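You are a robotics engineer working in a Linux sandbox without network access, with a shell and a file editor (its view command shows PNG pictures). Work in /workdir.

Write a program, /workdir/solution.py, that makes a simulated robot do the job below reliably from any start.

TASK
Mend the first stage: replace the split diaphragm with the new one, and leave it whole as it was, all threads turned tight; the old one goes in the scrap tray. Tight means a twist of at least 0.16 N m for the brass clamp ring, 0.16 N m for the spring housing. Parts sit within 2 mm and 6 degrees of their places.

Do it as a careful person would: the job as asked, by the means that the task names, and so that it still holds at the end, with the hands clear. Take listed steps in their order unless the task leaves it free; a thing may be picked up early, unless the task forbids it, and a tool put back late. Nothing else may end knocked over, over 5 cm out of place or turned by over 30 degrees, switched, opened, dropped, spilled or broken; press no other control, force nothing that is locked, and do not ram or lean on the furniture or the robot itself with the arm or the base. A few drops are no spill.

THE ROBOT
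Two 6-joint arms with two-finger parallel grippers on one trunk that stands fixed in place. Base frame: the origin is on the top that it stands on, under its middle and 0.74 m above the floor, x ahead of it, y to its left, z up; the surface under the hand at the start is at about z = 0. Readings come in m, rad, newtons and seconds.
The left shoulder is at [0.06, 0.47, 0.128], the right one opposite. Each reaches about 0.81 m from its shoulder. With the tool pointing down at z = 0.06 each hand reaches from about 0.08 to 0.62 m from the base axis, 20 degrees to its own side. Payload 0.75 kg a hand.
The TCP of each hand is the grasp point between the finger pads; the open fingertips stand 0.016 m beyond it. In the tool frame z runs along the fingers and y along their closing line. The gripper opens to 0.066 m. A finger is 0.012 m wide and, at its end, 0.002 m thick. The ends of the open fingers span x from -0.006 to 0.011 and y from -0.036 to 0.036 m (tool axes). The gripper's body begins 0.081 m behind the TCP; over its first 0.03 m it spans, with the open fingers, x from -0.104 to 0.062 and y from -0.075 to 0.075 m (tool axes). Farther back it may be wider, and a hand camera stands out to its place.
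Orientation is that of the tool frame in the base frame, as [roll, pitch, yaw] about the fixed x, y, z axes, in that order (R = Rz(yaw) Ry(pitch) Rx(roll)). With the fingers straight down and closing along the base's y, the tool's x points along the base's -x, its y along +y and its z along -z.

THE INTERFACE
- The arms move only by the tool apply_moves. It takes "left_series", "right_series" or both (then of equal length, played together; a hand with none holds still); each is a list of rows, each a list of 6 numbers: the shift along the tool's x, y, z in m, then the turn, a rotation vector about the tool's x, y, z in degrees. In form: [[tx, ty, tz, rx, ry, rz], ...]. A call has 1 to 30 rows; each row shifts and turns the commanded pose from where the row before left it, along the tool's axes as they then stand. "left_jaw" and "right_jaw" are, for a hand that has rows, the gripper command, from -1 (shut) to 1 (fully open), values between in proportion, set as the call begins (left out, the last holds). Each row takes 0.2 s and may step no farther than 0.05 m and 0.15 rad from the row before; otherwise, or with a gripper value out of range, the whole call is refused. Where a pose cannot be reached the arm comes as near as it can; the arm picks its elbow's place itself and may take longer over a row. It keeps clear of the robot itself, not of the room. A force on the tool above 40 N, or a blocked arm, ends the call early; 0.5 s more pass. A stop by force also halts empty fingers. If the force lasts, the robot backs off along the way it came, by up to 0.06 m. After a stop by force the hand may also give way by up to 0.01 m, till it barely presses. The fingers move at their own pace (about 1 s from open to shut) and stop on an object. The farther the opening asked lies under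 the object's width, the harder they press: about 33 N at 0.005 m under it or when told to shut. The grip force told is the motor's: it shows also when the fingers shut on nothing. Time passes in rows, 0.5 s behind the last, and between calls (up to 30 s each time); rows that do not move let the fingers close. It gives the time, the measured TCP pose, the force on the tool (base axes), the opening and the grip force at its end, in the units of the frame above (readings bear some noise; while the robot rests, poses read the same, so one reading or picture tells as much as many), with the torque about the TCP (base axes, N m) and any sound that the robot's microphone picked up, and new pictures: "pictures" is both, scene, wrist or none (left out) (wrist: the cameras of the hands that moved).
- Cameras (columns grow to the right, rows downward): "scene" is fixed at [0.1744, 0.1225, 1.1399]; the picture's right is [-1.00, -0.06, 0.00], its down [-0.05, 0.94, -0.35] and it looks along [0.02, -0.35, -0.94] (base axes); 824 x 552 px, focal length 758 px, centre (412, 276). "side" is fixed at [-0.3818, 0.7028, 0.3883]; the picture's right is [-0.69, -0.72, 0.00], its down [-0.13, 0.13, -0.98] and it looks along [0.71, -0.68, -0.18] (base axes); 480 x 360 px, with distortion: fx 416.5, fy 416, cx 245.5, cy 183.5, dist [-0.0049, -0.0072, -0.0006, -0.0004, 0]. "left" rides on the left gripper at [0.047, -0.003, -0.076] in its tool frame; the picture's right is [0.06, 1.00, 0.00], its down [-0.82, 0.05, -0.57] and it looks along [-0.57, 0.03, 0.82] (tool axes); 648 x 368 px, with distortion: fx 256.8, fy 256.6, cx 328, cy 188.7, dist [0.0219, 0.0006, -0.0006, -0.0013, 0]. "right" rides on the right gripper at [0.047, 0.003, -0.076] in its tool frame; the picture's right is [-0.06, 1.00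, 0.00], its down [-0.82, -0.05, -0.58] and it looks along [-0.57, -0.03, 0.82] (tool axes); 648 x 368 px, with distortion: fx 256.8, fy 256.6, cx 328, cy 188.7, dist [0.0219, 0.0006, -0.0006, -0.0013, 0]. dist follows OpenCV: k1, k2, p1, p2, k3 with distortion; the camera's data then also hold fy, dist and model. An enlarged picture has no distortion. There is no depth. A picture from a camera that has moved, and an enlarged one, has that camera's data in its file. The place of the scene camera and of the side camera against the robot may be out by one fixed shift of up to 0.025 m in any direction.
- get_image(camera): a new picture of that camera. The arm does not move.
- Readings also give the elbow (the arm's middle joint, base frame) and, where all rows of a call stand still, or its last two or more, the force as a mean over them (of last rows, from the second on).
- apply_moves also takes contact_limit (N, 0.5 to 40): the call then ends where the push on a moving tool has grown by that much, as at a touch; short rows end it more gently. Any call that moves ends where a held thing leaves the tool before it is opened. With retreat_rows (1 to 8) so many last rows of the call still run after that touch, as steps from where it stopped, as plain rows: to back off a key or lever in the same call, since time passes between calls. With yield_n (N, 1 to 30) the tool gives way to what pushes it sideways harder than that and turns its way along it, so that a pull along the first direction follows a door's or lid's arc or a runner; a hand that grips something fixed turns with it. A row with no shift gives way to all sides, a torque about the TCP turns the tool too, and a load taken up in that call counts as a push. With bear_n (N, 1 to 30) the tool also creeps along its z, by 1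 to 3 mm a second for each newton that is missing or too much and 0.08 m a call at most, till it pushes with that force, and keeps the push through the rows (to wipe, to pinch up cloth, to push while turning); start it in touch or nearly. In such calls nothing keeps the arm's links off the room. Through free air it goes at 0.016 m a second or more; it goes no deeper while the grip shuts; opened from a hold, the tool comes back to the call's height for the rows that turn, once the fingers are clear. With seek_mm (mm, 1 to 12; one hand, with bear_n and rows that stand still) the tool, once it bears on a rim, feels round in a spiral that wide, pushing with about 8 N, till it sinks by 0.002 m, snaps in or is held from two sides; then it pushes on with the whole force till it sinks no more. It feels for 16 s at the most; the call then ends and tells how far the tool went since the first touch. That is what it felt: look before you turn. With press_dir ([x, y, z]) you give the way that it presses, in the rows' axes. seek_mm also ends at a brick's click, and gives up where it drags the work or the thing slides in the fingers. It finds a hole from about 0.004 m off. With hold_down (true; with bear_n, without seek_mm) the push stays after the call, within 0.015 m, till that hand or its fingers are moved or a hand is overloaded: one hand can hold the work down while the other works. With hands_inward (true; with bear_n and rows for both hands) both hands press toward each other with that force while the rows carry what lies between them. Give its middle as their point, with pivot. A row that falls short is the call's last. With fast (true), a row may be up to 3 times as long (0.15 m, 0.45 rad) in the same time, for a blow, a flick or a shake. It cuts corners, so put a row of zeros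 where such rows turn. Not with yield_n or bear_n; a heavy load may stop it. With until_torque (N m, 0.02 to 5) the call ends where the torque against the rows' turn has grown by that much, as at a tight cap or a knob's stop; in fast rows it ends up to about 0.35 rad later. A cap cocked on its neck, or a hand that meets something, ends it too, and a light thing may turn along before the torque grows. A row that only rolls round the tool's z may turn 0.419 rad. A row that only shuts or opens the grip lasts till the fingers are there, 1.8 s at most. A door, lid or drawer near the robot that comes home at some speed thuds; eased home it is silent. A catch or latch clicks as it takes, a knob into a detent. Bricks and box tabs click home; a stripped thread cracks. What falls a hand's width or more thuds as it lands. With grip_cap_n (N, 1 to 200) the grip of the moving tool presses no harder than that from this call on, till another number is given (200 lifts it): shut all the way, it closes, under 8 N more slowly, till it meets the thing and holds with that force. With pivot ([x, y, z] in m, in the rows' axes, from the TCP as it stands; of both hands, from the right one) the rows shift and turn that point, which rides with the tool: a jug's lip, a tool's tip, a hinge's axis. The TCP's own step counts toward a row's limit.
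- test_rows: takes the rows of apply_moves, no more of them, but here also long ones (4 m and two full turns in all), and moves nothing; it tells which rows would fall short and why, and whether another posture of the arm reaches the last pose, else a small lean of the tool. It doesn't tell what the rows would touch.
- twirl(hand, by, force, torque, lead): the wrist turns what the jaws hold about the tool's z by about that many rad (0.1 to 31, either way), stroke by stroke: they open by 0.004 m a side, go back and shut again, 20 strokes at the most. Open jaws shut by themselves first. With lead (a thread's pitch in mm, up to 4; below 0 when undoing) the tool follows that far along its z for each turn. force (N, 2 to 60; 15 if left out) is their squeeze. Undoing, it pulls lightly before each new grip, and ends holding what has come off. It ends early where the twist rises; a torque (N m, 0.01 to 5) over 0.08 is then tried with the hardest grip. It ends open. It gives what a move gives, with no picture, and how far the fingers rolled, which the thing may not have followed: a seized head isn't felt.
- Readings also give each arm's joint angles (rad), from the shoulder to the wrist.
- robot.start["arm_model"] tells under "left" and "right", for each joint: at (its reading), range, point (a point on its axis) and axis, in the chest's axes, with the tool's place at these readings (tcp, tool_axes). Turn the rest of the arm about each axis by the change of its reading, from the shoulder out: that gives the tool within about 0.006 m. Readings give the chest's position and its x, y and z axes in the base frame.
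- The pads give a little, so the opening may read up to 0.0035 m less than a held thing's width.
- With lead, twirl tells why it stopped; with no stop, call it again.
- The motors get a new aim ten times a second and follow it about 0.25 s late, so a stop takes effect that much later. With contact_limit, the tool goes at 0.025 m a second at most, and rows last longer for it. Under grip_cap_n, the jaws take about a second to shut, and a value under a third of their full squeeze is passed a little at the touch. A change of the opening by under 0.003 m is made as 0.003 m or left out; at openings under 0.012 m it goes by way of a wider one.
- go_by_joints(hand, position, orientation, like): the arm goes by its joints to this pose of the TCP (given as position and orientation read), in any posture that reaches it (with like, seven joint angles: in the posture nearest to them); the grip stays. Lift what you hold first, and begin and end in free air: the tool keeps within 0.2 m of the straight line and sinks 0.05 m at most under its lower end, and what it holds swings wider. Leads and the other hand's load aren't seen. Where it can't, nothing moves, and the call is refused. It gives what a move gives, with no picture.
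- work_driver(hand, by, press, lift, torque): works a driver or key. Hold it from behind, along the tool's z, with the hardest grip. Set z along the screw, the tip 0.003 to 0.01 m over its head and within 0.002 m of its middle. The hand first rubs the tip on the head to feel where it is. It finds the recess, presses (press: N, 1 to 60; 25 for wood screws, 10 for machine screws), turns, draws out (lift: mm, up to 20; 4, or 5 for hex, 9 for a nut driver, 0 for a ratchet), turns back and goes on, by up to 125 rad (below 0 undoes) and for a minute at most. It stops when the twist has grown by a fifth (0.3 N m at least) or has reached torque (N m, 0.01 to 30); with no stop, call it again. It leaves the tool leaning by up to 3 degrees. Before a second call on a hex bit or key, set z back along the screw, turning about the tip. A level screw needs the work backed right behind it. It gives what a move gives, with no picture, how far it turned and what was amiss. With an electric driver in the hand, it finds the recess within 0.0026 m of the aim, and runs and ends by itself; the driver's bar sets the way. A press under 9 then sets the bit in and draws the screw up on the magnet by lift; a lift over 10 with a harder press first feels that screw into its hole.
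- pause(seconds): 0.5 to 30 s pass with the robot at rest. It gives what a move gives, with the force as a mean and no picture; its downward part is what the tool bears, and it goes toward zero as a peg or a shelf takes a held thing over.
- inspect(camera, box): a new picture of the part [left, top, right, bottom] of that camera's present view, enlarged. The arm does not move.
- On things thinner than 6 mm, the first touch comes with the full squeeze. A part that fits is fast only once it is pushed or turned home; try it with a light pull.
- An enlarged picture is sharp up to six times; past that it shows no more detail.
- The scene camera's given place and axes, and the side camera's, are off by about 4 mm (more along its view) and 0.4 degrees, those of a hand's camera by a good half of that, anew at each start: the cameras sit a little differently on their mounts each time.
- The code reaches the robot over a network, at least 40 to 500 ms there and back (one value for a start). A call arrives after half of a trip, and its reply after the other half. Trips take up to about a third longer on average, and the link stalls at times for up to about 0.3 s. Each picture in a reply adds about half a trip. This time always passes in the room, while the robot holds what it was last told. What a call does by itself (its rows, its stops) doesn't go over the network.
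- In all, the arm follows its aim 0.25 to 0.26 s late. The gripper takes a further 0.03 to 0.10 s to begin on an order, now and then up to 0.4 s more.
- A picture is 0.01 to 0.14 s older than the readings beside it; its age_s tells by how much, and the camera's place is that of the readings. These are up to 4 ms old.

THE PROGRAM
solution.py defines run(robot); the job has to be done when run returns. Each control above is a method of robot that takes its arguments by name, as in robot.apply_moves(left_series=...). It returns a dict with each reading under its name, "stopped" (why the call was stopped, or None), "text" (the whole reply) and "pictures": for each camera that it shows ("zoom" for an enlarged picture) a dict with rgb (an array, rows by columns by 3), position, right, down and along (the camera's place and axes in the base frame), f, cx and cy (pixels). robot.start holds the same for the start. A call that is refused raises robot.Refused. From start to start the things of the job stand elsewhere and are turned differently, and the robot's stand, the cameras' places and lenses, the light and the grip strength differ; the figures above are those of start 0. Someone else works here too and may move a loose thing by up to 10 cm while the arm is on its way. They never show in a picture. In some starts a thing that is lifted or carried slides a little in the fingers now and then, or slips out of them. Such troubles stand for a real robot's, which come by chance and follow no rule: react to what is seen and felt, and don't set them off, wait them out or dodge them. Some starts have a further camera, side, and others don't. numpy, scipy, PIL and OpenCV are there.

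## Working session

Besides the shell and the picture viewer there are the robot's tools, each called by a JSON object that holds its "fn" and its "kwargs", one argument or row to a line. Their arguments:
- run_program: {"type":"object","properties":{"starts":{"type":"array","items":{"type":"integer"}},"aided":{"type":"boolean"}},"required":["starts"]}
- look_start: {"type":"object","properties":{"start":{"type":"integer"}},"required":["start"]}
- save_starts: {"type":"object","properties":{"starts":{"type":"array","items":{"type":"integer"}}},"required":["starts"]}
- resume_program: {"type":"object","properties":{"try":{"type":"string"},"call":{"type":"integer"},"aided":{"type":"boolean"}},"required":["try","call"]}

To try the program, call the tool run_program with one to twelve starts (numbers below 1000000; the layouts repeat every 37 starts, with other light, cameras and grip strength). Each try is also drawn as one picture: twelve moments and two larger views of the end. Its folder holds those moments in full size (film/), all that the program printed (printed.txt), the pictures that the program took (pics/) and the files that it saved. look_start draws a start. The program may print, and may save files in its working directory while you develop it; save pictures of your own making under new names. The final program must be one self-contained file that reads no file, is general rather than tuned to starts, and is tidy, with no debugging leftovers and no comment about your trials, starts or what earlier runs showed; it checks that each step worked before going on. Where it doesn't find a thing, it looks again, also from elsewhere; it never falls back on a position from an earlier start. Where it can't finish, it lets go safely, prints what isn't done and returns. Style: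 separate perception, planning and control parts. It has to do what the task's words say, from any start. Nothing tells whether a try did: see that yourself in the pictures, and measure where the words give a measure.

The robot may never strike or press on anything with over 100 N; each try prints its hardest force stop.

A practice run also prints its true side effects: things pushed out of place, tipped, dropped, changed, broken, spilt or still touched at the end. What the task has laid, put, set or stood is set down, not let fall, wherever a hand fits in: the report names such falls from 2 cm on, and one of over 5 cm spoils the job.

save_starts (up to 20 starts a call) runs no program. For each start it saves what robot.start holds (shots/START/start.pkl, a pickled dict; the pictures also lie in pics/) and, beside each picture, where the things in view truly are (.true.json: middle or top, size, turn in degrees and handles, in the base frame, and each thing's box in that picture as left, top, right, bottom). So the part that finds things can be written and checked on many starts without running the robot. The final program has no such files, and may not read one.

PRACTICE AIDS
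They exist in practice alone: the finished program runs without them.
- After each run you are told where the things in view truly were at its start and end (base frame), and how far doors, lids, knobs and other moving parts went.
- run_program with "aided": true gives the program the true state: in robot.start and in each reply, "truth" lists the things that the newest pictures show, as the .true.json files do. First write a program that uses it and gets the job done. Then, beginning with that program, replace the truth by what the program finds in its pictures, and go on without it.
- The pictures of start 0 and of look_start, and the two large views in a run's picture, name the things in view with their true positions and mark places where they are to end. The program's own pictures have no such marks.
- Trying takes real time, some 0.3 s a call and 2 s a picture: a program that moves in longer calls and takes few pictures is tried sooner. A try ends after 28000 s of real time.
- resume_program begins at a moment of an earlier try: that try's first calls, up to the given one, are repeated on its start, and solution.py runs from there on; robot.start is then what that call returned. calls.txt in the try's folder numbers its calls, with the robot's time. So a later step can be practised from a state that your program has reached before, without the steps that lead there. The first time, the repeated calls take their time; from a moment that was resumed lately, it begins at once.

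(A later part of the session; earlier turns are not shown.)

```bash
cd /workdir && cat src/a_geo.py src/b_see.py
```

```text
"""Replace the split diaphragm of a regulator's first stage, using the right arm.

The file has four parts: geometry, perception, planning and control.  The job at
the end strings them together.  Lengths are in metres and angles in radians.
"""
import itertools
from contextlib import suppress
from dataclasses import dataclass, replace
from functools import partial

import cv2
import numpy as np
from scipy.ndimage import gaussian_filter1d, map_coordinates
from scipy.optimize import least_squares
from scipy.spatial.transform import Rotation

MM = 1e-3
UP = np.array([0.0, 0.0, 1.0])
UPRIGHT = (0.0, 0.0)  # the tool's lean: about the line along which the fingers close, and sideways
LEVEL = (0.0, 0.0)    # a part's tilt: about the base's x and y


class Trouble(Exception):
    """A step could not be done."""


# =============================================================================
# Geometry
# =============================================================================

def turn(vector):
    """Rotation matrix of a rotation vector."""
    return cv2.Rodrigues(np.asarray(vector, float))[0]


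def turn_vector(matrix):
    return Rotation.from_matrix(matrix).as_rotvec()


def about_z(angle):
    return turn([0.0, 0.0, angle])


def pointing_down(yaw, lean=UPRIGHT):
    """Tool axes with the fingers down; at yaw 0 the camera is on the robot's side."""
    return about_z(yaw) @ turn([lean[1], 0.0, 0.0]) @ turn([0.0, lean[0], 0.0]) @ np.diag([-1.0, 1.0, -1.0])


def at_height(xy, z):
    return np.array([xy[0], xy[1], z], float)


def norm(vector):
    return float(np.linalg.norm(vector))


class Chain:
    """Kinematics of the six moving joints of the right arm, in the base frame."""

    MOVING = [0, 1, 3, 4, 5, 6]

    def __init__(self, start):
        model = start["arm_model"]["right"]
        chest = np.array(start["chest position"], float)
        self.home = np.array(model["at"], float)[self.MOVING]
        self.points = np.array(model["point"], float)[self.MOVING] + chest
        axes = np.array(model["axis"], float)[self.MOVING]
        self.axes = axes / np.linalg.norm(axes, axis=1, keepdims=True)
        self.tcp = np.array(model["tcp"], float) + chest
        self.tool = Rotation.from_matrix(np.array(model["tool_axes"], float).T).as_matrix()

    def _walk(self, joints):
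        rot, shift, frames = np.eye(3), np.zeros(3), []
        for point, axis, angle in zip(self.points, self.axes, joints - self.home):
            frames.append((rot @ point + shift, rot @ axis))
            step = turn(axis * angle)
            shift = shift + rot @ (point - step @ point)
            rot = rot @ step
        return rot @ self.tcp + shift, rot @ self.tool, frames

    def forward(self, joints):
        return self._walk(joints)[:2]

    def jacobian(self, joints, point=(0.0, 0.0, 0.0)):
        """Motion of a point that rides with the tool, and the tool's turn, per joint."""
        tcp, axes, frames = self._walk(joints)
        origins, directions = (np.array(column) for column in zip(*frames))
        return np.vstack([np.cross(directions, tcp + axes @ point - origins).T, directions.T])

    def inverse(self, position, axes, seed):
        joints = np.array(seed, float)
        for _ in range(40):
            tcp, now = self.forward(joints)
            error = np.r_[position - tcp, turn_vector(axes @ now.T)]
            if norm(error) < 1e-7:
                return joints
            step = np.linalg.lstsq(self.jacobian(joints), error, rcond=1e-6)[0]
            joints += step * min(1.0, 0.4 / np.abs(step).max())
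        raise Trouble("a pose is out of the arm's reach")


# =============================================================================
# Perception
# =============================================================================

PLATE_HALF = np.array([72.0, 58.0]) * MM
PLATE_TOP = 17.5 * MM
TRAY_HALF = np.array([55.0, 45.0]) * MM
TRAY_RIM, TRAY_FLOOR = 22 * MM, 4 * MM
BOARD_TOP = 17 * MM
HOUSING_TOP = 143.3 * MM
HOUSING_HOLE = 3.9 * MM
LYING_TILT = 1.83                                              # of the housing when it lies on its side
LYING_PROFILE = np.array([(0, 24, 35), (22, 13, 13)]) * MM     # its outline from above, from its middle on
LYING_MIDDLE, LYING_NECK = 24 * MM, np.array([26, 0, 17]) * MM  # its middle's height, and its neck from under there
FINGERTIP = 16.0 * MM
FULL_OPENING = 66.0 * MM
# One open finger's outline near its end as the camera sees it: from, to, outward (tool frame, mm).
FINGER_OUTLINE = [((8.7, 33.0, 16.0), (-0.9, 33.0, 16.0), (0, -1, 0)),
                  ((-0.9, 33.0, 16.0), (-2.8, 33.2, 10.0), (-1, 0, 0)),
                  ((8.5, 35.3, 16.0), (7.2, 40.0, 16.0), (1, 0, 0))]

RED = (1.0, 0.0, 0.0)
BRIGHT = (0.33, 0.34, 0.33)
WARM = (1.0, 0.0, -1.0)


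def picture_pose(picture):
    axes = np.array([picture["right"], picture["down"], picture["along"]], float).T
    return np.array(picture["position"], float), Rotation.from_matrix(axes).as_matrix()


def sample(image, pixels):
    return map_coordinates(image, [pixels[..., 1], pixels[..., 0]], order=1, mode="nearest")


def soften(gaps, scale):
    """Residuals whose squares grow only slowly beyond scale, so that stray edges count little."""
    return np.sign(gaps) * scale * np.sqrt(np.log1p((gaps / scale) ** 2))


class Rig:
    """The arm and its camera as they truly are.

    The errors are six joint offsets, the camera's shift and turn on its seat, and a lift.
    """

    SPREAD = np.r_[1e-5, 0.004, 0.004, 0.08, 0.08, 0.08, [2.5 * MM] * 3, [0.004] * 3, 1.5 * MM]

    def __init__(self, chain, reading):
        self.chain = chain
        tcp, axes = read_pose(reading)
        place, view = picture_pose(reading["pictures"]["right"])
        self.seat = axes.T @ (place - tcp), axes.T @ view
        self.errors = np.zeros(13)
        self.whole_view = View(reading["pictures"]["right"], self, chain.home)

    @property
    def offsets(self):
        return self.errors[:6]

    def joints_of(self, picture, seed):
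        """The joint readings at which a picture was taken."""
        place, view = picture_pose(picture)
        axes = view @ self.seat[1].T
        return self.chain.inverse(place - axes @ self.seat[0], axes, seed)

    def tool(self, joints):
        tcp, axes = self.chain.forward(joints + self.offsets)
        return tcp + self.errors[12] * UP, axes

    def joints_for(self, tcp, axes, seed):
        return self.chain.inverse(tcp - self.errors[12] * UP, axes, seed + self.offsets) - self.offsets

    def camera_in_tool(self):
        return self.seat[0] + self.errors[6:9], turn(self.errors[9:12]) @ self.seat[1]

    def camera(self, joints):
        tcp, axes = self.tool(joints)
        place, view = self.camera_in_tool()
        return tcp + axes @ place, axes @ view


def read_pose(reading):
    return (np.array(reading["right_position"], float),
            Rotation.from_euler("xyz", reading["right_orientation"]).as_matrix())


class View:
    """A picture of the hand camera, placed by the rig."""

    def __init__(self, picture, rig, seed, opening=FULL_OPENING):
        self.rgb = np.asarray(picture["rgb"], np.float32)
        self.opening = opening
        self.focal = np.array([picture["f"], picture.get("fy", picture["f"])], float)
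        self.centre = np.array([picture["cx"], picture["cy"]], float) - 0.5
        self.distortion = picture.get("dist")
        self.rig = rig
        self.joints = rig.joints_of(picture, seed)
        self.place()

    def place(self):
        self.position, self.axes = self.rig.camera(self.joints)

    def from_tool(self, points):
        tcp, axes = self.rig.tool(self.joints)
        return tcp + np.asarray(points) @ axes.T

    def project(self, points):
        local = (np.asarray(points) - self.position) @ self.axes
        depth = np.maximum(local[..., 2], 1e-3)
        x, y = local[..., 0] / depth, local[..., 1] / depth
        if self.distortion is not None:
            k1, k2, p1, p2, k3 = self.distortion
            r = np.minimum(x * x + y * y, 4.0)
            gain = 1 + r * (k1 + r * (k2 + r * k3))
            x, y = (x * gain + 2 * p1 * x * y + p2 * (r + 2 * x * x),
                    y * gain + 2 * p2 * x * y + p1 * (r + 2 * y * y))
        return np.stack([x, y], -1) * self.focal + self.centre

    def shows(self, pixels, margin=3):
        rows, columns = self.rgb.shape[:2]
        return ((pixels[..., 0] > margin) & (pixels[..., 0] < columns - 1 - margin)
                & (pixels[..., 1] > margin) & (pixels[..., 1] < rows - 1 - margin))

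    def sees(self, points):
        """Which points are in the picture and not behind a finger."""
        tcp, axes = self.rig.tool(self.joints)
        eye = self.rig.camera_in_tool()[0]
        rays = (points - tcp) @ axes - eye
        to_tips = (FINGERTIP - eye[2]) / np.maximum(rays[..., 2:], 1e-6)
        to_back = (eye[0] + 10 * MM) / np.maximum(-rays[..., :1], 1e-6)
        crossing = eye + rays * np.minimum(np.minimum(to_tips, to_back), 1.0)
        hidden = (np.abs(crossing[..., 1]) > self.opening / 2 - 0.5 * MM) & (crossing[..., 0] < 10 * MM)
        return self.shows(self.project(points)) & ~hidden

    def channel(self, mix):
        return self.rgb @ np.array(mix, np.float32)

    def lightness(self):
        return np.log(self.channel(BRIGHT) + 12.0)

    def warmth(self):
        """About 0.35 on wood, 0 on white and grey, and -0.2 on the holder's plate."""
        return self.channel(WARM) / (self.rgb[..., 0] + self.rgb[..., 2] + 20.0)

    def normals(self, points, along, outward):
        """Pixels of an outline's points and its outward normals in the picture."""
        pixels = self.project(points)
        tangent = self.project(points + 1e-5 * along) - pixels
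        normal = np.stack([tangent[:, 1], -tangent[:, 0]], -1)
        normal /= np.linalg.norm(normal, axis=1, keepdims=True) + 1e-12
        side = np.sum((self.project(points + 1e-5 * outward) - pixels) * normal, axis=1)
        return pixels, normal * np.where(side < 0, -1.0, 1.0)[:, None]

    def trace(self, image, pixels, normals, span):
        """Where the image rises most steeply along each normal, within span (an angle)."""
        reach = max(span * self.focal[0], 2.5)
        steps = np.arange(-reach - 2, reach + 2, 0.2)
        profile = sample(image, pixels[:, None] + steps[None, :, None] * normals[:, None])
        slope = gaussian_filter1d(profile, 5, axis=1, order=1)[:, 10:-10] * 5
        best = slope.argmax(axis=1)
        edges = pixels + steps[10:-10][best][:, None] * normals
        inside = (best > 0) & (best < slope.shape[1] - 1) & self.shows(edges)
        return edges, np.where(inside, slope.max(axis=1), 0.0)

    def from_above(self, image, low, high, z, cell):
        """The image spread on a level plane, and which of its cells are in view."""
        x, y = np.meshgrid(np.arange(low[0], high[0], cell), np.arange(low[1], high[1], cell), indexing="ij")
        points = np.stack([x, y, np.full_like(x, z)], -1)
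        return sample(image, self.project(points)), self.sees(points), points


class Edges:
    """Edge points found in a view, with the model points that they belong to."""

    def __init__(self, view, model, edges, normals, good):
        self.view, self.model = view, model[good]
        self.edges, self.normals, self.good = edges[good], normals[good], good

    def misfit(self, points):
        """Distances of the placed model points from their edges, in mrad."""
        gap = np.sum((self.view.project(points) - self.edges) * self.normals, axis=1)
        return 1e3 * gap / self.view.focal[0]


def in_base(frame, points):
    """Points of a level frame (x, y, yaw) in the base frame."""
    return points @ about_z(frame[2]).T + [frame[0], frame[1], 0.0]


def ring_points(radius, z, count=72, arc=np.pi, middle=0.0):
    """Points of a level circle about the z axis, and their outward directions."""
    angles = middle + arc * np.linspace(-1, 1, count, endpoint=False)
    outward = np.stack([np.cos(angles), np.sin(angles), np.zeros(count)], -1)
    return radius * outward + z * UP, outward


def peaks(places, scores, floor, apart):
    """The few places that score best, no two of them close together."""
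    best = []
    while len(best) < 3 and np.any(scores > floor):
        best.append(places[scores.argmax()])
        scores = np.where(np.linalg.norm((places - best[-1])[:, :2], axis=1) < apart, floor, scores)
    return best


def spot_outline(view, likeness, profile, z, near, reach, floor):
    """Where, as (x, y, yaw), a level outline best covers the cells whose likeness is 1, not -1.

    The outline's profile holds places along its middle line and its half widths there.
    """
    along, half = profile
    cell, size = 3 * MM, reach + np.hypot(along[-1], half[-1]) + 20 * MM
    values, seen, points = view.from_above(np.clip(likeness, -1.0, 1.0), near[:2] - size, near[:2] + size, z, cell)
    values = np.where(seen, values + 1.0, 0.0).astype(np.float32)
    x, y = np.meshgrid(*[np.arange(-38, 39) * cell] * 2, indexing="ij")
    yaws, scores = np.arange(0, 2 * np.pi, 0.06), []
    for yaw in yaws:
        u, v = np.cos(yaw) * x + np.sin(yaw) * y, np.cos(yaw) * y - np.sin(yaw) * x
        out = np.maximum(abs(u) - along[-1], abs(v) - np.interp(u, along, half))
        inner, outer = (out < 0) & (out > -25 * MM), (out > 0) & (out < 18 * MM)
        stencil = (inner / inner.sum() - outer / outer.sum()).astype(np.float32)
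        scores.append(cv2.filter2D(values, -1, stencil, borderType=cv2.BORDER_CONSTANT))
    allowed = np.linalg.norm(points[..., :2] - near[:2], axis=-1) < reach
    poses = np.dstack([points[..., :2], yaws[np.argmax(scores, axis=0)]])
    return peaks(poses[allowed], np.max(scores, axis=0)[allowed], floor, along[-1])


def spot_plate(view, near, reach):
    """Rough (x, y, yaw) of the holder, whose plate is bluish, or None."""
    bluish = np.where(view.channel(BRIGHT) > 150, -1.0, (0.12 - view.warmth()) / 0.2)
    return next(iter(spot_outline(view, bluish, PLATE_HALF[:, None], PLATE_TOP, near, reach, 0.75)), None)


def spot_tray(view, near, reach):
    """(x, y, yaw) of the red tray, or None."""
    red, green, blue = np.moveaxis(view.rgb + 8.0, -1, 0)
    redness = np.log(red * blue / green ** 2) / 0.2 - 1.8
    return next(iter(spot_outline(view, redness, TRAY_HALF[:, None], 0.75 * TRAY_RIM, near, reach, 0.9)), None)


def spot_lying_housing(view, near, reach):
    """For each silvery patch that could be the housing on its side, guesses at its neck's place and its tilt."""
    bright = view.channel(BRIGHT)
    silvery = np.minimum((0.07 - view.warmth()) / 0.04, (bright / np.median(bright) - 0.65) / 0.1)
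    return [[(in_base((x, y, yaw), LYING_NECK), LYING_TILT * about_z(yaw)[:2, 1])
             for yaw in heading + 0.07 * np.array([0, 1, -1, 2, -2, 3, -3])]
            for x, y, heading in spot_outline(view, silvery, LYING_PROFILE, LYING_MIDDLE, near, reach, 1.1)]


def spot_blue_disc(view, near, reach):
    """Rough place of the blue diaphragm near a place of about its height, or None."""
    cell = 1 * MM
    red, _, blue = np.moveaxis(view.rgb + 10.0, -1, 0)
    values, seen, points = view.from_above(np.log(blue / red), near[:2] - reach, near[:2] + reach, near[2], cell)
    values = np.where(seen, np.clip(values / 0.2 - 2.8, -1.0, 1.0), -1.0).astype(np.float32)
    out = np.hypot(*np.meshgrid(*[np.arange(-24, 25) * cell] * 2))
    disc, around = (out > 7 * MM) & (out < 12 * MM), (out > 16 * MM) & (out < 24 * MM)
    score = cv2.filter2D(values, -1, (disc / disc.sum() - around / around.sum()).astype(np.float32))
    peak = np.unravel_index(score.argmax(), score.shape)
    return points[peak] if score[peak] > 1.1 else None


def plate_edges(view, holder, span):
    """The plate's upper edges, where they stand against the wood."""
    spread = np.linspace(-0.9, 0.9, 30)[:, None]
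    sides = np.array([[1.0, 0, 0], [-1.0, 0, 0], [0, 1.0, 0], [0, -1.0, 0]])
    half = np.r_[PLATE_HALF, 0.0]
    model = np.vstack([(side + spread * np.cross(UP, side)) * half + PLATE_TOP * UP for side in sides])
    points = in_base(holder, model)
    outward = np.repeat(sides, len(spread), axis=0) @ about_z(holder[2]).T
    pixels, normals = view.normals(points, np.cross(UP, outward), outward)
    edges, strength = view.trace(view.channel(WARM), pixels, normals, span)
    beside = normals * max(2.5, 0.008 * view.focal[0])
    warmth = view.warmth()
    good = ((strength > 3) & (sample(warmth, edges - beside) < 0.0) & (sample(warmth, edges + beside) > 0.12)
            & (np.sum((view.position - points) * outward, axis=1) < span * 0.2))
    return Edges(view, model, edges, normals, good)


def housing_edges(view, holder, span):
    """The rim of the black hole in the housing's top."""
    model, outward = ring_points(HOUSING_HOLE, HOUSING_TOP, 40)
    outward = outward @ about_z(holder[2]).T
    pixels, normals = view.normals(in_base(holder, model), np.cross(UP, outward), outward)
    edges, strength = view.trace(view.lightness(), pixels, normals, span)
    return Edges(view, model, edges, normals, strength > 0.05)


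def finger_edges(view, span):
    """The outlines of the two open fingertips against a lighter ground."""
    model, along, outward = [], [], []
    for side in (-1.0, 1.0):
        for start, end, out in FINGER_OUTLINE:
            start, end, out = (np.array(v) * [1.0, side, 1.0] * MM for v in (start, end, out))
            for share in np.linspace(0.15, 0.85, 12):
                model.append(start + share * (end - start))
                along.append((end - start) / norm(end - start))
                outward.append(out / MM)
    model = np.array(model)
    axes = view.rig.tool(view.joints)[1]
    pixels, normals = view.normals(view.from_tool(model), np.array(along) @ axes.T, np.array(outward) @ axes.T)
    edges, strength = view.trace(np.log(view.channel(RED) + 30.0), pixels, normals, span)
    return Edges(view, model, edges, normals, strength > 0.05)


def calibrate(rig, holder, views, finger_view=None, spans=(0.02, 0.01)):
    """Fit the rig's errors and the holder's place to views of the closed first stage.

    Returns the holder's place and the share of the expected edge points that fit.
    """
    everything = views + ([finger_view] if finger_view else [])
    for span in spans:
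        for view in everything:
            view.place()
        fixed = [plate_edges(view, holder, span) for view in views]
        if span < 0.035:
            fixed += [housing_edges(view, holder, span) for view in views]
        fingers = [finger_edges(finger_view, span)] if finger_view else []

        def gaps(values):
            rig.errors = values[:13]
            for view in everything:
                view.place()
            parts = [found.misfit(in_base(values[13:], found.model)) for found in fixed]
            parts += [found.misfit(found.view.from_tool(found.model)) for found in fingers] * 2
            return np.concatenate(parts)

        def costs(values):
            return np.r_[soften(gaps(values), 100 * span) / (250 * span), values[:13] / Rig.SPREAD]

        values = least_squares(costs, np.r_[rig.errors, holder], max_nfev=25,
                               x_scale=np.r_[Rig.SPREAD, 0.02, 0.02, 0.1]).x
        fitting, holder = np.sum(np.abs(gaps(values)) < 2.5), values[13:]
    return holder, fitting / (110.0 * len(views) + 144 * len(fingers))


def follow_holder(view, holder, spans=(0.04, 0.015, 0.008)):
    """The holder's place by its plate's edges, and how many edge points bear it out."""
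    for span in spans:
        found = plate_edges(view, holder, span)

        def gaps(values):
            return found.misfit(in_base(values, found.model))

        before = holder
        holder = least_squares(lambda v: np.r_[soften(gaps(v), 100 * span), (v - before) / [0.02, 0.02, 0.2]],
                               holder, x_scale=[0.01, 0.01, 0.1], max_nfev=25).x
    return holder, int(np.sum(np.abs(gaps(holder)) < 2.5))


class Shape:
    """A round part as the camera sees it, in mm from the middle of its underside.

    Its circles are (radius, height); its solids, which may hide them, (bore, radius, from, to).
    """

    COUNT = 72

    def __init__(self, circles, solids):
        self.solids = np.array(solids) * MM
        self.points = np.array([ring_points(radius * MM, z * MM, self.COUNT)[0] for radius, z in circles])

    def placed(self, place, tilt=LEVEL):
        return place + self.points @ turn([tilt[0], tilt[1], 0.0]).T

    def hides(self, place, points, eye):
        """Which points it hides from an eye when it stands level at a place."""
        starts, rays = points - place, eye - points
        nearest = -np.sum((starts * rays)[..., :2], axis=-1) / np.sum(rays[..., :2] ** 2, axis=-1)
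        hidden = np.zeros(points.shape[:-1], bool)
        for bore, radius, low, high in self.solids:
            enters, leaves = np.clip(np.sort([(z - starts[..., 2]) / rays[..., 2] for z in (low, high)], 0), 0.002, 1)
            shares = np.array([enters, leaves, np.clip(nearest, enters, leaves)])
            out = np.linalg.norm((starts + shares[..., None] * rays)[..., :2], axis=-1)
            hidden |= (leaves > enters) & (out.min(axis=0) < radius) & (out.max(axis=0) > bore)
        return hidden


BODY_SHAPE = Shape([(13.65, 88.9), (15.2, 90), (20.15, 83), (21.15, 81), (22.6, 74.1)],
                   [(13.8, 15.1, 82, 88.8), (0, 20, 74, 81)])
DIAPHRAGM_SHAPE = Shape([(13.15, 2.3), (6.55, 2.4), (4.55, 11.6), (3.72, 12.5)],
                        [(0, 13.0, 0, 2.1), (0, 4.4, 2.3, 11.5)])
THRUST_RING_SHAPE = Shape([(13.1, 7.3), (9.55, 7.3), (12.5, 7.9), (10.15, 7.9), (13.1, 0.5), (9.55, 0.5)],
                          [(9.7, 12.95, 0.4, 7.3)])
CLAMP_RING_SHAPE = Shape([(10.55, 17.85), (18.6, 18.1), (10.6, 14.8)],
                         [(10.7, 18.4, 14.9, 17.9), (15, 19.5, 0, 16.5)])
PAD_SHAPE = Shape([(8.85, 7.45), (5.15, 16.5), (4.13, 17.5), (8.87, 0.2)],
                  [(0, 8.7, 0, 7.3), (0, 5, 7.5, 16.3)])
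SPRING_SHAPE = Shape([(10.07, 35.2), (9.05, 36.2), (10.05, 27.7)],
                     [(0, 9.9, 27.8, 35), (0, 9.3, 0, 27.8)])
HOUSING_SHAPE = Shape([(3.9, 71.3), (12.85, 71.3), (15.1, 69.2)],
                      [(0, 24, 0, 24), (0, 20, 24, 45), (0, 14.8, 45, 69)])
LYING_SHAPE = Shape([(24, -62), (21.7, -62.5), (15.1, 6.7)],  # the housing from the middle of its neck
                    [(0, 23.7, -62.2, -28), (0, 19, -28, -15), (0, 14.8, -15, 6.5)])


class EdgeMap:
    """How sharply a view's colours change, and which way."""

    def __init__(self, view, blur):
        down, right = np.gradient(cv2.GaussianBlur(view.rgb, (0, 0), blur) * 2.5 * blur, axis=(0, 1))
        self.tensor = np.stack([right * right, right * down, down * down], -1).mean(axis=2).astype(np.float32)

    def response(self, pixels, normals):
        """From 0 up: how clearly an edge with these normals runs through these pixels."""
        flat = pixels.reshape(-1, pixels.shape[-2], 2).astype(np.float32)
        values = np.concatenate([cv2.remap(self.tensor, flat[first:first + 30000], None, cv2.INTER_LINEAR)
                                 for first in range(0, len(flat), 30000)])
        xx, xy, yy = np.moveaxis(values.reshape(pixels.shape[:-1] + (3,)), -1, 0)
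        across = xx * normals[..., 0] ** 2 + 2 * xy * normals[..., 0] * normals[..., 1] + yy * normals[..., 1] ** 2
        return np.log(np.maximum((across + 9.0) / (3 * np.abs(xx + yy - across) + 9.0), 1.0))


def circle_normals(pixels):
    along = np.roll(pixels, -1, -2) - np.roll(pixels, 1, -2)
    return along[..., ::-1] * [1.0, -1.0] / (np.linalg.norm(along, axis=-1, keepdims=True) + 1e-9)


@dataclass
class Sighting:
    place: np.ndarray
    tilt: np.ndarray
    share: float         # of the expected edges that were seen


def in_sight(view, shape, place, others, tilt):
    """Which of the shape's points are to be seen; others are the (shape, place) that may hide them."""
    eye = place + (view.position - place) @ turn([tilt[0], tilt[1], 0.0])
    visible = view.sees(shape.placed(place, tilt)) & ~shape.hides(place, shape.placed(place), eye)
    for other, where in others:
        visible &= ~other.hides(where, shape.placed(place, tilt), view.position)
    return visible


def search_shape(view, shape, place, shifts, blur, others=(), tilt=LEVEL, every=1):
    """Scores of the shape at each shift from a place; blur is a length at that place."""
    visible = in_sight(view, shape, place, others, tilt)[:, ::every]
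    edges = EdgeMap(view, max(0.8, blur * view.focal[0] / norm(view.position - place)))
    scores = []
    for some in np.array_split(shifts, len(shifts) // 2000 + 1):
        pixels = view.project(some[:, None, None] + shape.placed(place, tilt)[:, ::every])
        scores.append((np.minimum(edges.response(pixels, circle_normals(pixels)), 3.5) * visible).sum(axis=(1, 2)))
    return np.concatenate(scores) / max(visible.sum(), 30)


def lattice(reach, step, ray=UP, depths=(0.0,)):
    across = np.arange(-reach, reach + step / 2, step)
    return np.array([[x, y, 0.0] + depth * ray for x in across for y in across for depth in depths])


def spot_standing(view, shape, places):
    """The few among these places at which a part of this shape most clearly seems to stand."""
    places = places[view.sees(places)]
    tiles = np.unique(np.floor(places / 0.04), axis=0, return_inverse=True)[1].ravel()
    scores = np.zeros(len(places))
    for tile in np.unique(tiles):
        some = places[tiles == tile]
        middle = some.mean(axis=0)
        scores[tiles == tile] = search_shape(view, shape, middle, some - middle, 1.0 * MM, every=2)
    return peaks(places, scores, 0.5, 15 * MM)


def fit_shape(view, shape, guess, reach=6 * MM, doubt=0.7 * MM, sway=0.01, others=(), tilt=LEVEL):
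    """Find a part near a guess, whose height is known to within doubt and its tilt to within sway."""
    ray = view.position - shape.placed(guess)[0].mean(axis=0)
    ray, place = ray / ray[2], guess
    for span, step, depths in ((reach, 0.5 * MM, (0.0,) if doubt < MM else np.linspace(-2, 2, 5) * doubt),
                               (0.6 * MM, 0.15 * MM, np.linspace(-1, 1, 5) * doubt)):
        shifts = lattice(span, step, ray, depths)
        scores = search_shape(view, shape, place, shifts, 0.6 * step, others, tilt)
        place = place + shifts[(scores - 0.03 * ((place[2] + shifts[:, 2] - guess[2]) / doubt) ** 2).argmax()]
    edges, pose = EdgeMap(view, 1.1), np.r_[place, tilt]
    prior, spread = np.r_[guess[2], tilt], np.array([doubt, sway, sway])
    for span in (4.0, 2.5, 1.5):
        pixels = view.project(shape.placed(pose[:3], pose[3:]))
        normals, steps = circle_normals(pixels), np.arange(-span - 1, span + 1.1, 0.2)
        profile = edges.response(pixels + steps[:, None, None, None] * normals, normals)
        profile = gaussian_filter1d(profile, 3, axis=0)
        best, visible = profile.argmax(axis=0), in_sight(view, shape, pose[:3], others, pose[3:])
        good = visible & (profile.max(axis=0) > 0.7) & (np.abs(steps[best]) <= span)
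        found, weight = pixels + steps[best][..., None] * normals, 2.0 * np.sqrt(16 / max(good.sum(), 16))

        def costs(values):
            gaps = np.sum((view.project(shape.placed(values[:3], values[3:])) - found) * normals, axis=-1)
            return np.r_[weight * soften(gaps[good], 0.4 * span), (values[2:] - prior) / spread]

        pose = least_squares(costs, pose, x_scale=[MM, MM, MM, 0.05, 0.05], max_nfev=15).x
    return Sighting(pose[:3], pose[3:], good.sum() / max(visible.sum(), 40))


def fit_best(view, shape, guesses, **doubts):
    """The first clear fit from these guesses (place, tilt), or else the best of them."""
    fits = []
    for place, tilt in guesses:
        fits.append(fit_shape(view, shape, place, tilt=tilt, **doubts))
        if fits[-1].share > 0.65:
            break
    return max(fits, key=lambda fit: fit.share)
```

```bash
cd /workdir && cat src/c_plan.py src/d_ctl.py
```

```text
# =============================================================================
# Planning
# =============================================================================

@dataclass(frozen=True)
class Part:
    """A part of the first stage.  Heights are those of its underside over the table."""
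    name: str
    shape: Shape
    radius: float
    height: float
    seat: float          # where it sits when all is put together
    entry: float         # where, coming down, it begins to go into or over what is below
    below: float         # the top of what is below it
    width: float         # between the fingers
    hold: float          # fingertips over its underside
    thread: float = 0.0  # how far it goes down on its thread
    squeeze: float = 200.0  # N, at the most

    @property
    def tips(self):
        """Where its axis passes the fingertips, in the tool frame: on the roll axis if it is to be turned."""
        return np.array([0.9 * MM if self.thread else 3.9 * MM, 0.0, FINGERTIP])

    @property
    def full_turn(self):
        """The angle between loose and tight."""
        return self.thread / LEAD

    def outline(self, place, margin=5 * MM):
        return np.vstack([place + ring_points(self.radius + margin, z, 12)[0] for z in (0, self.height)])


def part_in_mm(name, shape, *lengths):
    return Part(name, shape, *(length * MM for length in lengths))


LEAD = 1.5 * MM / (2 * np.pi)  # of both threads, per radian
OLD_DIAPHRAGM = part_in_mm("split diaphragm", DIAPHRAGM_SHAPE, 13, 13, 85, 90, 90, 8, 7.7)
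NEW_DIAPHRAGM = replace(OLD_DIAPHRAGM, name="new diaphragm")
THRUST_RING = part_in_mm("thrust ring", THRUST_RING_SHAPE, 12.5, 8, 88, 90, 98, 25, 4.4)
CLAMP_RING = part_in_mm("clamp ring", CLAMP_RING_SHAPE, 19, 18, 82, 94, 98, 38, 3.0, 4.5)
PAD = part_in_mm("spring pad", PAD_SHAPE, 8.5, 18, 94, 100, 100, 10, 10.5)
SPRING = part_in_mm("spring with its guide", SPRING_SHAPE, 10, 36, 102, 112, 112, 18, 4.0)
HOUSING = part_in_mm("spring housing", HOUSING_SHAPE, 24, 71.3, 72.4, 100, 138, 48, 14.0, 6.0)
# On its side the housing is reckoned from its neck, and held so lightly that it swings upright.
LYING_HOUSING = replace(HOUSING, shape=LYING_SHAPE, radius=62 * MM, height=40 * MM, width=31.5 * MM, hold=-4 * MM,
                        thread=0.0, squeeze=5.0)
UPPER_PARTS = [THRUST_RING, CLAMP_RING, PAD, SPRING, HOUSING]
PARKING_ORDER = [SPRING, THRUST_RING, PAD, CLAMP_RING, HOUSING]

# The hand as boxes, each from a height over the fingertips up: height, tool x from, to, half y.
HAND = np.array([(0, -12, 16, 40), (20, -16, 22, 55), (45, -25, 30, 70),
                 (65, -30, 70, 78), (93, -107, 70, 78)]) * MM
FITTINGS = 70 * MM, 75 * MM                   # how far out and up those on the body reach
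BEYOND = 0.14                                 # from the holder to the tall things that stand behind it
LEANS = (0.0, 0.25, -0.25, 0.45, -0.45, 0.7, -0.7)
LOOKOUT = np.array([0.27, -0.10, 0.26])       # the left end of the line from which the hand looks down on the table
LOOKOUT_RANGE = (0.10, -0.62), (0.38, 0.06)   # what it can aim at from there


@dataclass
class Obstacle:
    place: np.ndarray
    radius: float
    height: float


def hand_clearance(place, yaw, tip_height, obstacles):
    """The least level distance between the hand over this place and the obstacles."""
    least, axes = 1.0, pointing_down(yaw)
    for obstacle in obstacles:
        x, y, _ = axes.T @ at_height(obstacle.place[:2] - place[:2], 0.0)
        for start, back, front, half in HAND:
            if tip_height + start < obstacle.height + 2 * MM:
                least = min(least, np.hypot(max(back - x, x - front, 0), max(abs(y) - half, 0)) - obstacle.radius)
    return least


def hand_points(width):
    """Points all over the hand's underside, from between its fingertips, when these are round something."""
    tips = [(x, side * (width / 2 + y), 0.0) for x in (-6 * MM, 6 * MM) for y in (0.0, 12 * MM) for side in (-1, 1)]
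    return np.array(tips + [(x, y, 6 * MM - start) for start, back, front, half in HAND[1:]
                            for x in np.linspace(back, front, 14) for y in np.linspace(-half, half, 14)])


def lookouts(near):
    """Poses of the tool (place, lean) for looking round a place, each with the point that it looks at."""
    aims = np.clip(near[:2] + lattice(1.0, 1.0)[:, :2] * [0.11, 0.17], *LOOKOUT_RANGE)
    for x, y in sorted(np.unique(aims, axis=0), key=lambda aim: norm(aim - near[:2])):
        yield np.minimum(LOOKOUT, [1.0, y, 1.0]), ((LOOKOUT[0] + 0.03 - x) / 0.3, 0.0), np.array([x, y, 0.0])


def within(points, frame, half):
    """Which points lie over a level rectangle; frame is its (x, y, yaw)."""
    local = (points[..., :2] - frame[:2]) @ about_z(frame[2])[:2, :2]
    return np.all(np.abs(local) < half, axis=-1)


class Bench:
    """What is known of the things on the table, and where that leaves room."""

    def __init__(self, shoulder):
        self.shoulder = shoulder[:2]
        self.holder = self.tray = None               # (x, y, yaw)
        self.off_centre = np.zeros(2)                # the body's axis from the middle of the holder's plate
        self.stack = [OLD_DIAPHRAGM] + UPPER_PARTS   # what is on the body, from the bottom up
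        self.undone = 0.0                            # how far the uppermost part is turned from tight
        self.places = {}                             # where the other parts were last
        self.spots = {}                              # where they are to stand when off the body

    @property
    def axis(self):
        return self.holder[:2] + self.off_centre

    @property
    def top(self):
        return max([OLD_DIAPHRAGM.below] + [self.height_of(part) + part.height for part in self.stack])

    def height_of(self, part):
        """Of the underside of a part on the body."""
        return part.seat + (np.clip(LEAD * self.undone, 0.0, part.thread) if part is self.stack[-1] else 0.0)

    def holder_outline(self):
        corners = np.array([[1, 1, 0], [1, -1, 0], [-1, 1, 0], [-1, -1, 0]]) * np.r_[PLATE_HALF + 4 * MM, 0]
        return in_base(self.holder, np.vstack([corners + PLATE_TOP * UP, ring_points(0.02, self.top, 8)[0]]))

    def ground(self, points, obstacles=(), margin=0.0):
        """The height of what is under each of these points, or within a margin of that."""
        heights = np.zeros(len(points))
        heights[within(points, self.tray, TRAY_HALF + margin)] = TRAY_RIM
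        heights[within(points, self.tray, TRAY_HALF - 6 * MM - margin)] = TRAY_FLOOR
        heights[within(points, self.holder, PLATE_HALF + margin)] = PLATE_TOP
        heights[points[:, 0] > self.holder[0] + BEYOND - margin] = 0.2
        for thing in obstacles:
            near = np.linalg.norm(points[:, :2] - thing.place[:2], axis=1) < thing.radius + margin
            heights[near] = np.maximum(heights[near], thing.height)
        return heights

    def standing_places(self, part, middle, reach):
        """A fine grid of the places round a point at which a lost part could stand."""
        points = at_height(middle, 0.0) + lattice(reach, 2 * MM)
        points[:, 2] = self.ground(points, self.obstacles(part), part.radius / 2)
        return points[np.isin(points[:, 2], (0.0, TRAY_FLOOR, PLATE_TOP))]

    def obstacles(self, but):
        """What stands up from the table: the first stage, the robot itself and all loose parts but one."""
        return ([Obstacle(self.holder, 26 * MM, self.top), Obstacle(self.shoulder, 0.105, 0.12),
                 Obstacle(np.zeros(2), 0.09, 0.4)]
                + [Obstacle(place, part.radius, place[2] + part.height)
                   for part, place in self.places.items() if part is not but])

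    def usual_yaw(self, place):
        """The hand's turn at a place.

        The fingers close across the arm, the way in which it moves most exactly, except
        where the hand's body would then reach out to what stands beyond the holder.
        """
        if place[0] > self.holder[0] - 0.035 and abs(place[1] - self.holder[1]) > 0.1:
            return np.copysign(np.pi / 2, place[1] - self.holder[1])
        away = place[:2] - self.shoulder
        return float(np.arctan2(away[1], away[0]))

    def holds_for(self, part, form, place, tilt):
        """The ways (yaw, lean) in which the hand has room to take a part in the form that it has, the best first.

        The fingers have to close square to the part's axis.
        """
        usual = self.usual_yaw(place)
        if form is part:
            holds = [(yaw, (lean, 0.0)) for yaw in usual + np.linspace(-2.4, 2.4, 17) for lean in LEANS]
        else:
            yaws = np.arctan2(-tilt[0], tilt[1]) + np.pi * np.array([-1, 0, 1])
            holds = [(yaw, lean) for yaw in yaws[abs(yaws) < np.pi] for lean in itertools.product(LEANS, LEANS)]
        holds.sort(key=lambda hold: 20 * norm(hold[1]) + abs(hold[0] - usual))
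        hand, fittings = hand_points(form.width), [Obstacle(self.holder, *FITTINGS)]
        for margin, obstacles in ((3 * MM, self.obstacles(part) + fittings), (-4 * MM, self.obstacles(part))):
            for hold in holds:
                points = place + form.hold * UP + hand @ pointing_down(*hold).T
                if np.all(points[:, 2] > self.ground(points, obstacles, margin) - 1.5 * MM):
                    yield hold

    def parking_spots(self, part):
        """Spots where a part can stand and be taken again, nearest to the holder first.

        The other parts' spots have to stay within the hand's reach too.
        """
        taken = {other: spot for other, spot in self.spots.items() if other is not part}
        obstacles = (self.obstacles(part) + [Obstacle(spot, other.radius, other.height) for other, spot in taken.items()]
                     + [Obstacle(self.holder, *FITTINGS), Obstacle(self.holder, norm(PLATE_HALF), PLATE_TOP),
                        Obstacle(self.tray, 66 * MM, TRAY_RIM)])
        grid = [np.array([x, y, 0.0]) for x in np.arange(0.12, 0.33, 0.01) for y in np.arange(-0.28, 0.06, 0.01)]
        grid.sort(key=lambda place: norm(place[:2] - self.holder[:2]))
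        for margin, spot in itertools.product((10 * MM, 3 * MM), grid):
            itself = [Obstacle(spot, part.radius, part.height)]
            if (all(norm(spot[:2] - thing.place[:2]) > part.radius + thing.radius + margin for thing in obstacles)
                    and hand_clearance(spot, self.usual_yaw(spot), part.hold - 3 * MM, obstacles) > margin
                    and all(hand_clearance(place, self.usual_yaw(place), other.hold - 3 * MM, itself) > margin
                            for other, place in taken.items())):
                yield spot

# =============================================================================
# Control
# =============================================================================

ROLL_LIMIT = 2.88
EXACT = (0.35 * MM, 0.35 * MM, 1.0 * MM)


def row_between(pose, goal):
    """The row of apply_moves that leads from one pose (place, axes) to another."""
    shift, twist = pose[1].T @ (goal[0] - pose[0]), turn_vector(pose[1].T @ goal[1])
    return [float(v) for v in np.r_[shift, np.degrees(twist)]]


class Arm:
    """Moves the true tool to wanted poses, in spite of the joints' offsets and friction.

    A joint follows its command only once that lies a certain play ahead of it, so each
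    command is the wanted reading plus the joint's sag plus its play on the side to which
    it has to go.  The sag is learnt anew from every move through free air.
    """

    PLAY = np.array([2.5, 15.0, 8.5, 2.5, 5.5, 4.0]) * 1e-3
    LATTICE = np.array(list(itertools.product(np.linspace(-1, 1, 17), repeat=3)))

    def __init__(self, robot):
        self.robot = robot
        self.chain = Chain(robot.start)
        self.rig = Rig(self.chain, robot.start)
        self._note(robot.start)
        self.command = self.joints.copy()
        self.sag = np.zeros(6)
        self.side = np.zeros(6)
        self.lean = UPRIGHT
        self.drag = 5.0     # the upward force that friction alone gives on the way down
        self.gripped = 0.0  # the opening at which the fingers took hold of something

    # ---- readings ----

    def _call(self, control, **arguments):
        try:
            return getattr(self.robot, control)(**arguments)
        except self.robot.Refused as refusal:
            raise Trouble(f"the robot refused a call: {refusal}") from refusal

    def _note(self, reading):
        self.reading = reading
        angles = np.array(reading["right_joint angles"], float)[Chain.MOVING]
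        tcp, axes = read_pose(reading)
        halfway = turn(turn_vector(self.chain.forward(angles)[1] @ axes.T) / 2) @ axes
        self.joints = self.chain.inverse(tcp, halfway, angles)

    @property
    def opening(self):
        return self.reading["right_gripper_width"]

    @property
    def push(self):
        """The upward force on the tool, with the joints' friction in it."""
        return self.reading["right_contact_force"][2]

    @property
    def twist(self):
        """The torque with which the tool turns clockwise, with the wrist's friction in it."""
        return self.reading["right_torque"][2]

    @property
    def roll_angle(self):
        return self.joints[5]

    @property
    def axes(self):
        return self.rig.tool(self.joints)[1]

    def where(self, point=(0.0, 0.0, 0.0)):
        """The place of a point that rides with the tool."""
        tcp, axes = self.rig.tool(self.joints)
        return tcp + axes @ point

    @property
    def tilt(self):
        """The tool's turn out of the upright, about the base's x and y."""
        return turn_vector(self.axes @ pointing_down(self.yaw).T)[:2]

    def in_tool(self, place):
        return self.axes.T @ (place - self.where())

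    @property
    def yaw(self):
        closing, rough = self.axes[:, 1], self.joints[0] - self.joints[5]
        return rough + (np.arctan2(-closing[0], closing[1]) - rough + np.pi) % (2 * np.pi) - np.pi

    # ---- pictures ----

    def look(self, points=None):
        """A picture of the hand camera; given points, enlarged so that it just shows them."""
        if points is None:
            picture = self._call("get_image", camera="right")["pictures"]["right"]
        else:
            picture = self._call("inspect", camera="right", box=self._box(points))["pictures"]["zoom"]
        view = View(picture, self.rig, self.joints, self.opening + (3 * MM if self.gripped else 0.0))
        self.joints = view.joints
        return view

    def _box(self, points):
        whole = self.rig.whole_view
        whole.joints = self.joints
        whole.place()
        size = np.array(whole.rgb.shape[1::-1], float)
        pixels = np.clip(whole.project(points), 0, size)
        low, high = pixels.min(axis=0), pixels.max(axis=0)
        half = size / 2 * np.clip(((high - low + 16) / size).max(), 1 / 6, 0.98)
        middle = np.clip((low + high) / 2, half, size - half)
        return [float(v) for v in np.r_[middle - half, middle + half]]

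    # ---- commands ----

    def _apply(self, rows, command, **options):
        """One call of the robot, whose rows lead to this command; returns why it was stopped, or None."""
        self._note(self._call("apply_moves", right_series=rows, **options))
        stopped = self.reading["stopped"] or ("out of reach" if "out of reach" in self.reading["text"] else None)
        self.command = self.joints.copy() if stopped else command
        if stopped and self.gripped:
            self._note(self._call("apply_moves", right_series=[[0.0] * 6]))
        if self.opening < self.gripped - 4 * MM:
            self.gripped = 0.0
            raise Trouble("it slipped out of the fingers")
        return stopped

    def _rows(self, last, command):
        """The rows that lead from one joint command to another, each with the command that it reaches."""
        if norm(command[:5] - last[:5]) < 1e-9:
            return [([0.0] * 5 + [float(np.degrees(command[5] - last[5]))], command)]
        row = row_between(self.chain.forward(last), self.chain.forward(command))
        if norm(row[:3]) < 0.048 and norm(row[3:]) < 8.0:
            return [(row, command)]
        return self._rows(last, (last + command) / 2) + self._rows((last + command) / 2, command)

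    def _send(self, commands, opening=None, **options):
        """Play joint commands as rows."""
        if opening is not None:
            options["right_jaw"] = float(np.clip(2 * opening / FULL_OPENING - 1, -1, 1))
            self.gripped = 0.0
        rows, reached = zip(*sum(map(self._rows, [self.command] + commands, commands), []))
        for first in range(0, len(rows), 30):
            stopped = self._apply(list(rows[first:first + 30]), reached[first:first + 30][-1], **options)
            if stopped:
                raise Trouble(f"the arm stopped: {stopped}")

    def _learn(self, before, pushed):
        """After a free move: a joint that was pushed along trails by just its play."""
        lag = self.command - self.joints - self.sag
        moved = pushed & ((self.joints - before) * self.side > 0.0015)
        self.sag += lag - np.where(moved, self.side * self.PLAY, np.clip(lag, -self.PLAY, self.PLAY))
        self.drag += np.clip(self.push - self.drag, -0.1, 1.0)

    def _follow(self, path, free=True, rest=1, **options):
        """Take the joints through these readings."""
        commands, command, held, pushed = [], self.command.copy(), self.joints.copy(), np.zeros(6, bool)
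        before = held
        for wanted in path:
            step = wanted - held
            goes = np.abs(step) > np.where(np.sign(step) == self.side, 1e-6, 0.1 * self.PLAY)
            before = np.where(goes & (np.sign(step) != self.side), held, before)
            self.side = np.where(goes, np.sign(step), self.side)
            held = np.where(goes, wanted, held)
            command = np.where(goes, wanted + self.sag + self.side * self.PLAY, command)
            commands.append(command)
            pushed |= goes
        self._send(commands + [command] * rest, **options)
        if free:
            self._learn(before, pushed)

    def travel(self, places, yaw=None, lean=None, point=(0.0, 0.0, 0.0), pace=0.04, **options):
        """Take a point of the tool along straight lines through the places."""
        yaw = self.yaw if yaw is None else yaw
        self.lean = self.lean if lean is None else lean
        path, joints = [], self.joints
        if abs(yaw - self.yaw) > 0.5:
            goal = np.clip(joints[5] + self.yaw - yaw, -ROLL_LIMIT, ROLL_LIMIT)
            count = int(abs(goal - joints[5]) / 0.38) + 1
            path = [np.r_[joints[:5], roll] for roll in np.linspace(joints[5], goal, count + 1)[1:]]
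            joints = path[-1]
        place, axes = self.rig.tool(joints)
        place, last_axes = place + axes @ point, pointing_down(yaw, self.lean)
        for goal in np.atleast_2d(places):
            twist = turn_vector(last_axes @ axes.T)
            count = int(max(norm(goal - place) / pace, norm(twist) / 0.09)) + 1
            shares = np.cumsum([0.5] + [1.0] * (count - 1) + [0.5]) / count if count > 1 else [1.0]
            for share in shares:
                between = turn(share * twist) @ axes
                joints = self.rig.joints_for(place + share * (goal - place) - between @ point, between, joints)
                path.append(joints)
            place, axes = goal, last_axes
        self._follow(path, **options)

    def step(self, place, point, leeway=EXACT, free=True, **options):
        """A short, exact move: the plain shift that, by the joints' play, ends nearest.

        The leeway tells, along each of the tool's axes, how large a miss is all right.
        """
        scale = np.zeros((5, 6))
        scale[:3, :3], scale[3:, 3:5] = self.axes.T / np.array(leeway)[:, None], np.eye(2) / 0.025
        effect = scale @ self.chain.jacobian(self.joints + self.rig.offsets, point)
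        glide = np.linalg.inv(self.chain.jacobian(self.command))[:, :3]
        lag = np.clip(self.command - self.joints - self.sag, -self.PLAY, self.PLAY)
        shift = straight = place - self.where(point)
        wanted = scale @ np.r_[straight, turn_vector(pointing_down(self.yaw, self.lean) @ self.axes.T)]
        reversal = (0.25 * self.PLAY * np.linalg.norm(effect, axis=0)) ** 2
        for size in (8 * MM, 2.5 * MM, 0.6 * MM):
            shifts = shift + size * self.LATTICE
            ahead = lag + shifts @ glide.T
            moves = ahead - np.clip(ahead, -self.PLAY, self.PLAY)
            costs = (np.sum((moves @ effect.T - wanted) ** 2, axis=1) + (moves * self.side < 0) @ reversal
                     + np.sum((shifts - straight) ** 2, axis=1) / (10 * MM) ** 2)
            shift, move = shifts[costs.argmin()], moves[costs.argmin()]
        before = self.joints
        self.side = np.where(move != 0, np.sign(move), self.side)
        self.shift(shift, **options)
        if free:
            self._learn(before, move != 0)

    def shift(self, shift, **options):
        """Shift the command as it is, without turning it."""
        position, axes = self.chain.forward(self.command)
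        count = int(norm(shift) / (3 * MM)) + 1
        commands = [self.chain.inverse(position + shift * (k + 1) / count, axes, self.command) for k in range(count)]
        self._send(commands + commands[-1:], **options)

    def is_at(self, place, point, leeway):
        return bool(np.all(np.abs(self.in_tool(place) - point) < leeway))

    def approach(self, place, point, leeway=EXACT, **options):
        """Come down on a place in ever shorter steps; tells whether it got within the leeway."""
        for height in (10 * MM, 5 * MM, 2 * MM):
            if self.where(point)[2] - place[2] > height + 2 * MM:
                self.step(place + height * UP, point, **options)
        for _ in range(4):
            if self.is_at(place, point, leeway):
                return True
            self.step(place, point, leeway, **options)
        return self.is_at(place, point, leeway)

    def press(self, place, point, leeway=EXACT, firmly=False):
        """Go down along the upright through a place until the tool bears on something.

        Returns False if it has passed the place's height without that.
        """
        stalls, stride = 0, 2 * MM
        for _ in range(50):
            before = self.where(point)[2]
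            if before < place[2]:
                return False
            self.step(at_height(place, before - stride), point, leeway, free=False)
            sunk, push = (before - self.where(point)[2]) / stride, self.push - self.drag
            stalls = stalls + 1 if sunk < 0.25 and push > -3 else 0
            if push > (14 if firmly else 9 if sunk > 0.6 else 3.5) or stalls == 3:
                return True
        raise Trouble("the hand does not come down")

    def ease_over(self, place, point):
        """Bring a point of the tool over a place, easing off what it bears on."""
        for _ in range(4):
            goal = at_height(place, self.where(point)[2] + 0.6 * MM)
            if self.is_at(goal, point, np.array([0.5, 0.5, 1.0]) * MM):
                return
            self.step(goal, point, free=False)

    def lift(self, height, pace=0.015, **options):
        """Straight up, with the tool turned as it is."""
        tcp, axes = self.rig.tool(self.joints)
        count = int(abs(height) / pace) + 1
        path = [self.rig.joints_for(tcp + height * (k + 1) / count * UP, axes, self.joints) for k in range(count)]
        self._follow(path, **options)

    def roll(self, angle, rise=0.0, pace=0.38, **options):
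        """Turn the tool about its own axis, and let it rise meanwhile; tells whether it was stopped."""
        count = int(abs(angle) / pace) + 1
        row = [0.0, 0.0, float(-rise / count), 0.0, 0.0, float(np.degrees(angle / count))]
        position, axes = self.chain.forward(self.command)
        command = self.chain.inverse(position - rise * axes[:, 2], axes, self.command)
        command[5] += angle
        return bool(self._apply([row] * count, command, **options))

    def relax(self, rows=1, **options):
        """Put the command amid each joint's play, so that the tool presses on nothing."""
        self._send([self.joints + self.sag] * rows, **options)

    def can_reach(self, tips, yaw, lean=UPRIGHT, margin=0.0):
        """Ask the robot whether the fingertips can come down on a place, also if it is a margin nearer the trunk."""
        poses, joints, axes = [self.chain.forward(self.command)], self.joints, pointing_down(yaw, lean)
        try:
            for nearer, height in ((margin, 0.18), (margin, 0.12), (margin, 0.06), (margin, 0.0), (0.0, 0.0)):
                joints = self.rig.joints_for(tips - FINGERTIP * axes[:, 2] + [-nearer, 0.0, height], axes, joints)
                poses.append(self.chain.forward(joints))
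            rows = [row_between(first, second) for first, second in zip(poses, poses[1:])]
            return "fall short" not in self._call("test_rows", right_series=rows)["text"]
        except Trouble:
            return False

    def set_jaws(self, opening, **options):
        self._send([self.command], opening=opening, **options)

    def shut(self, width):
        """Close the fingers on something of about this width."""
        if self.reading["right_grasp_force"] < 10:
            self.set_jaws(0.0)
        if abs(self.opening - width) > 3 * MM:
            raise Trouble("the fingers did not close on it as they should")
        self.gripped = self.opening
```

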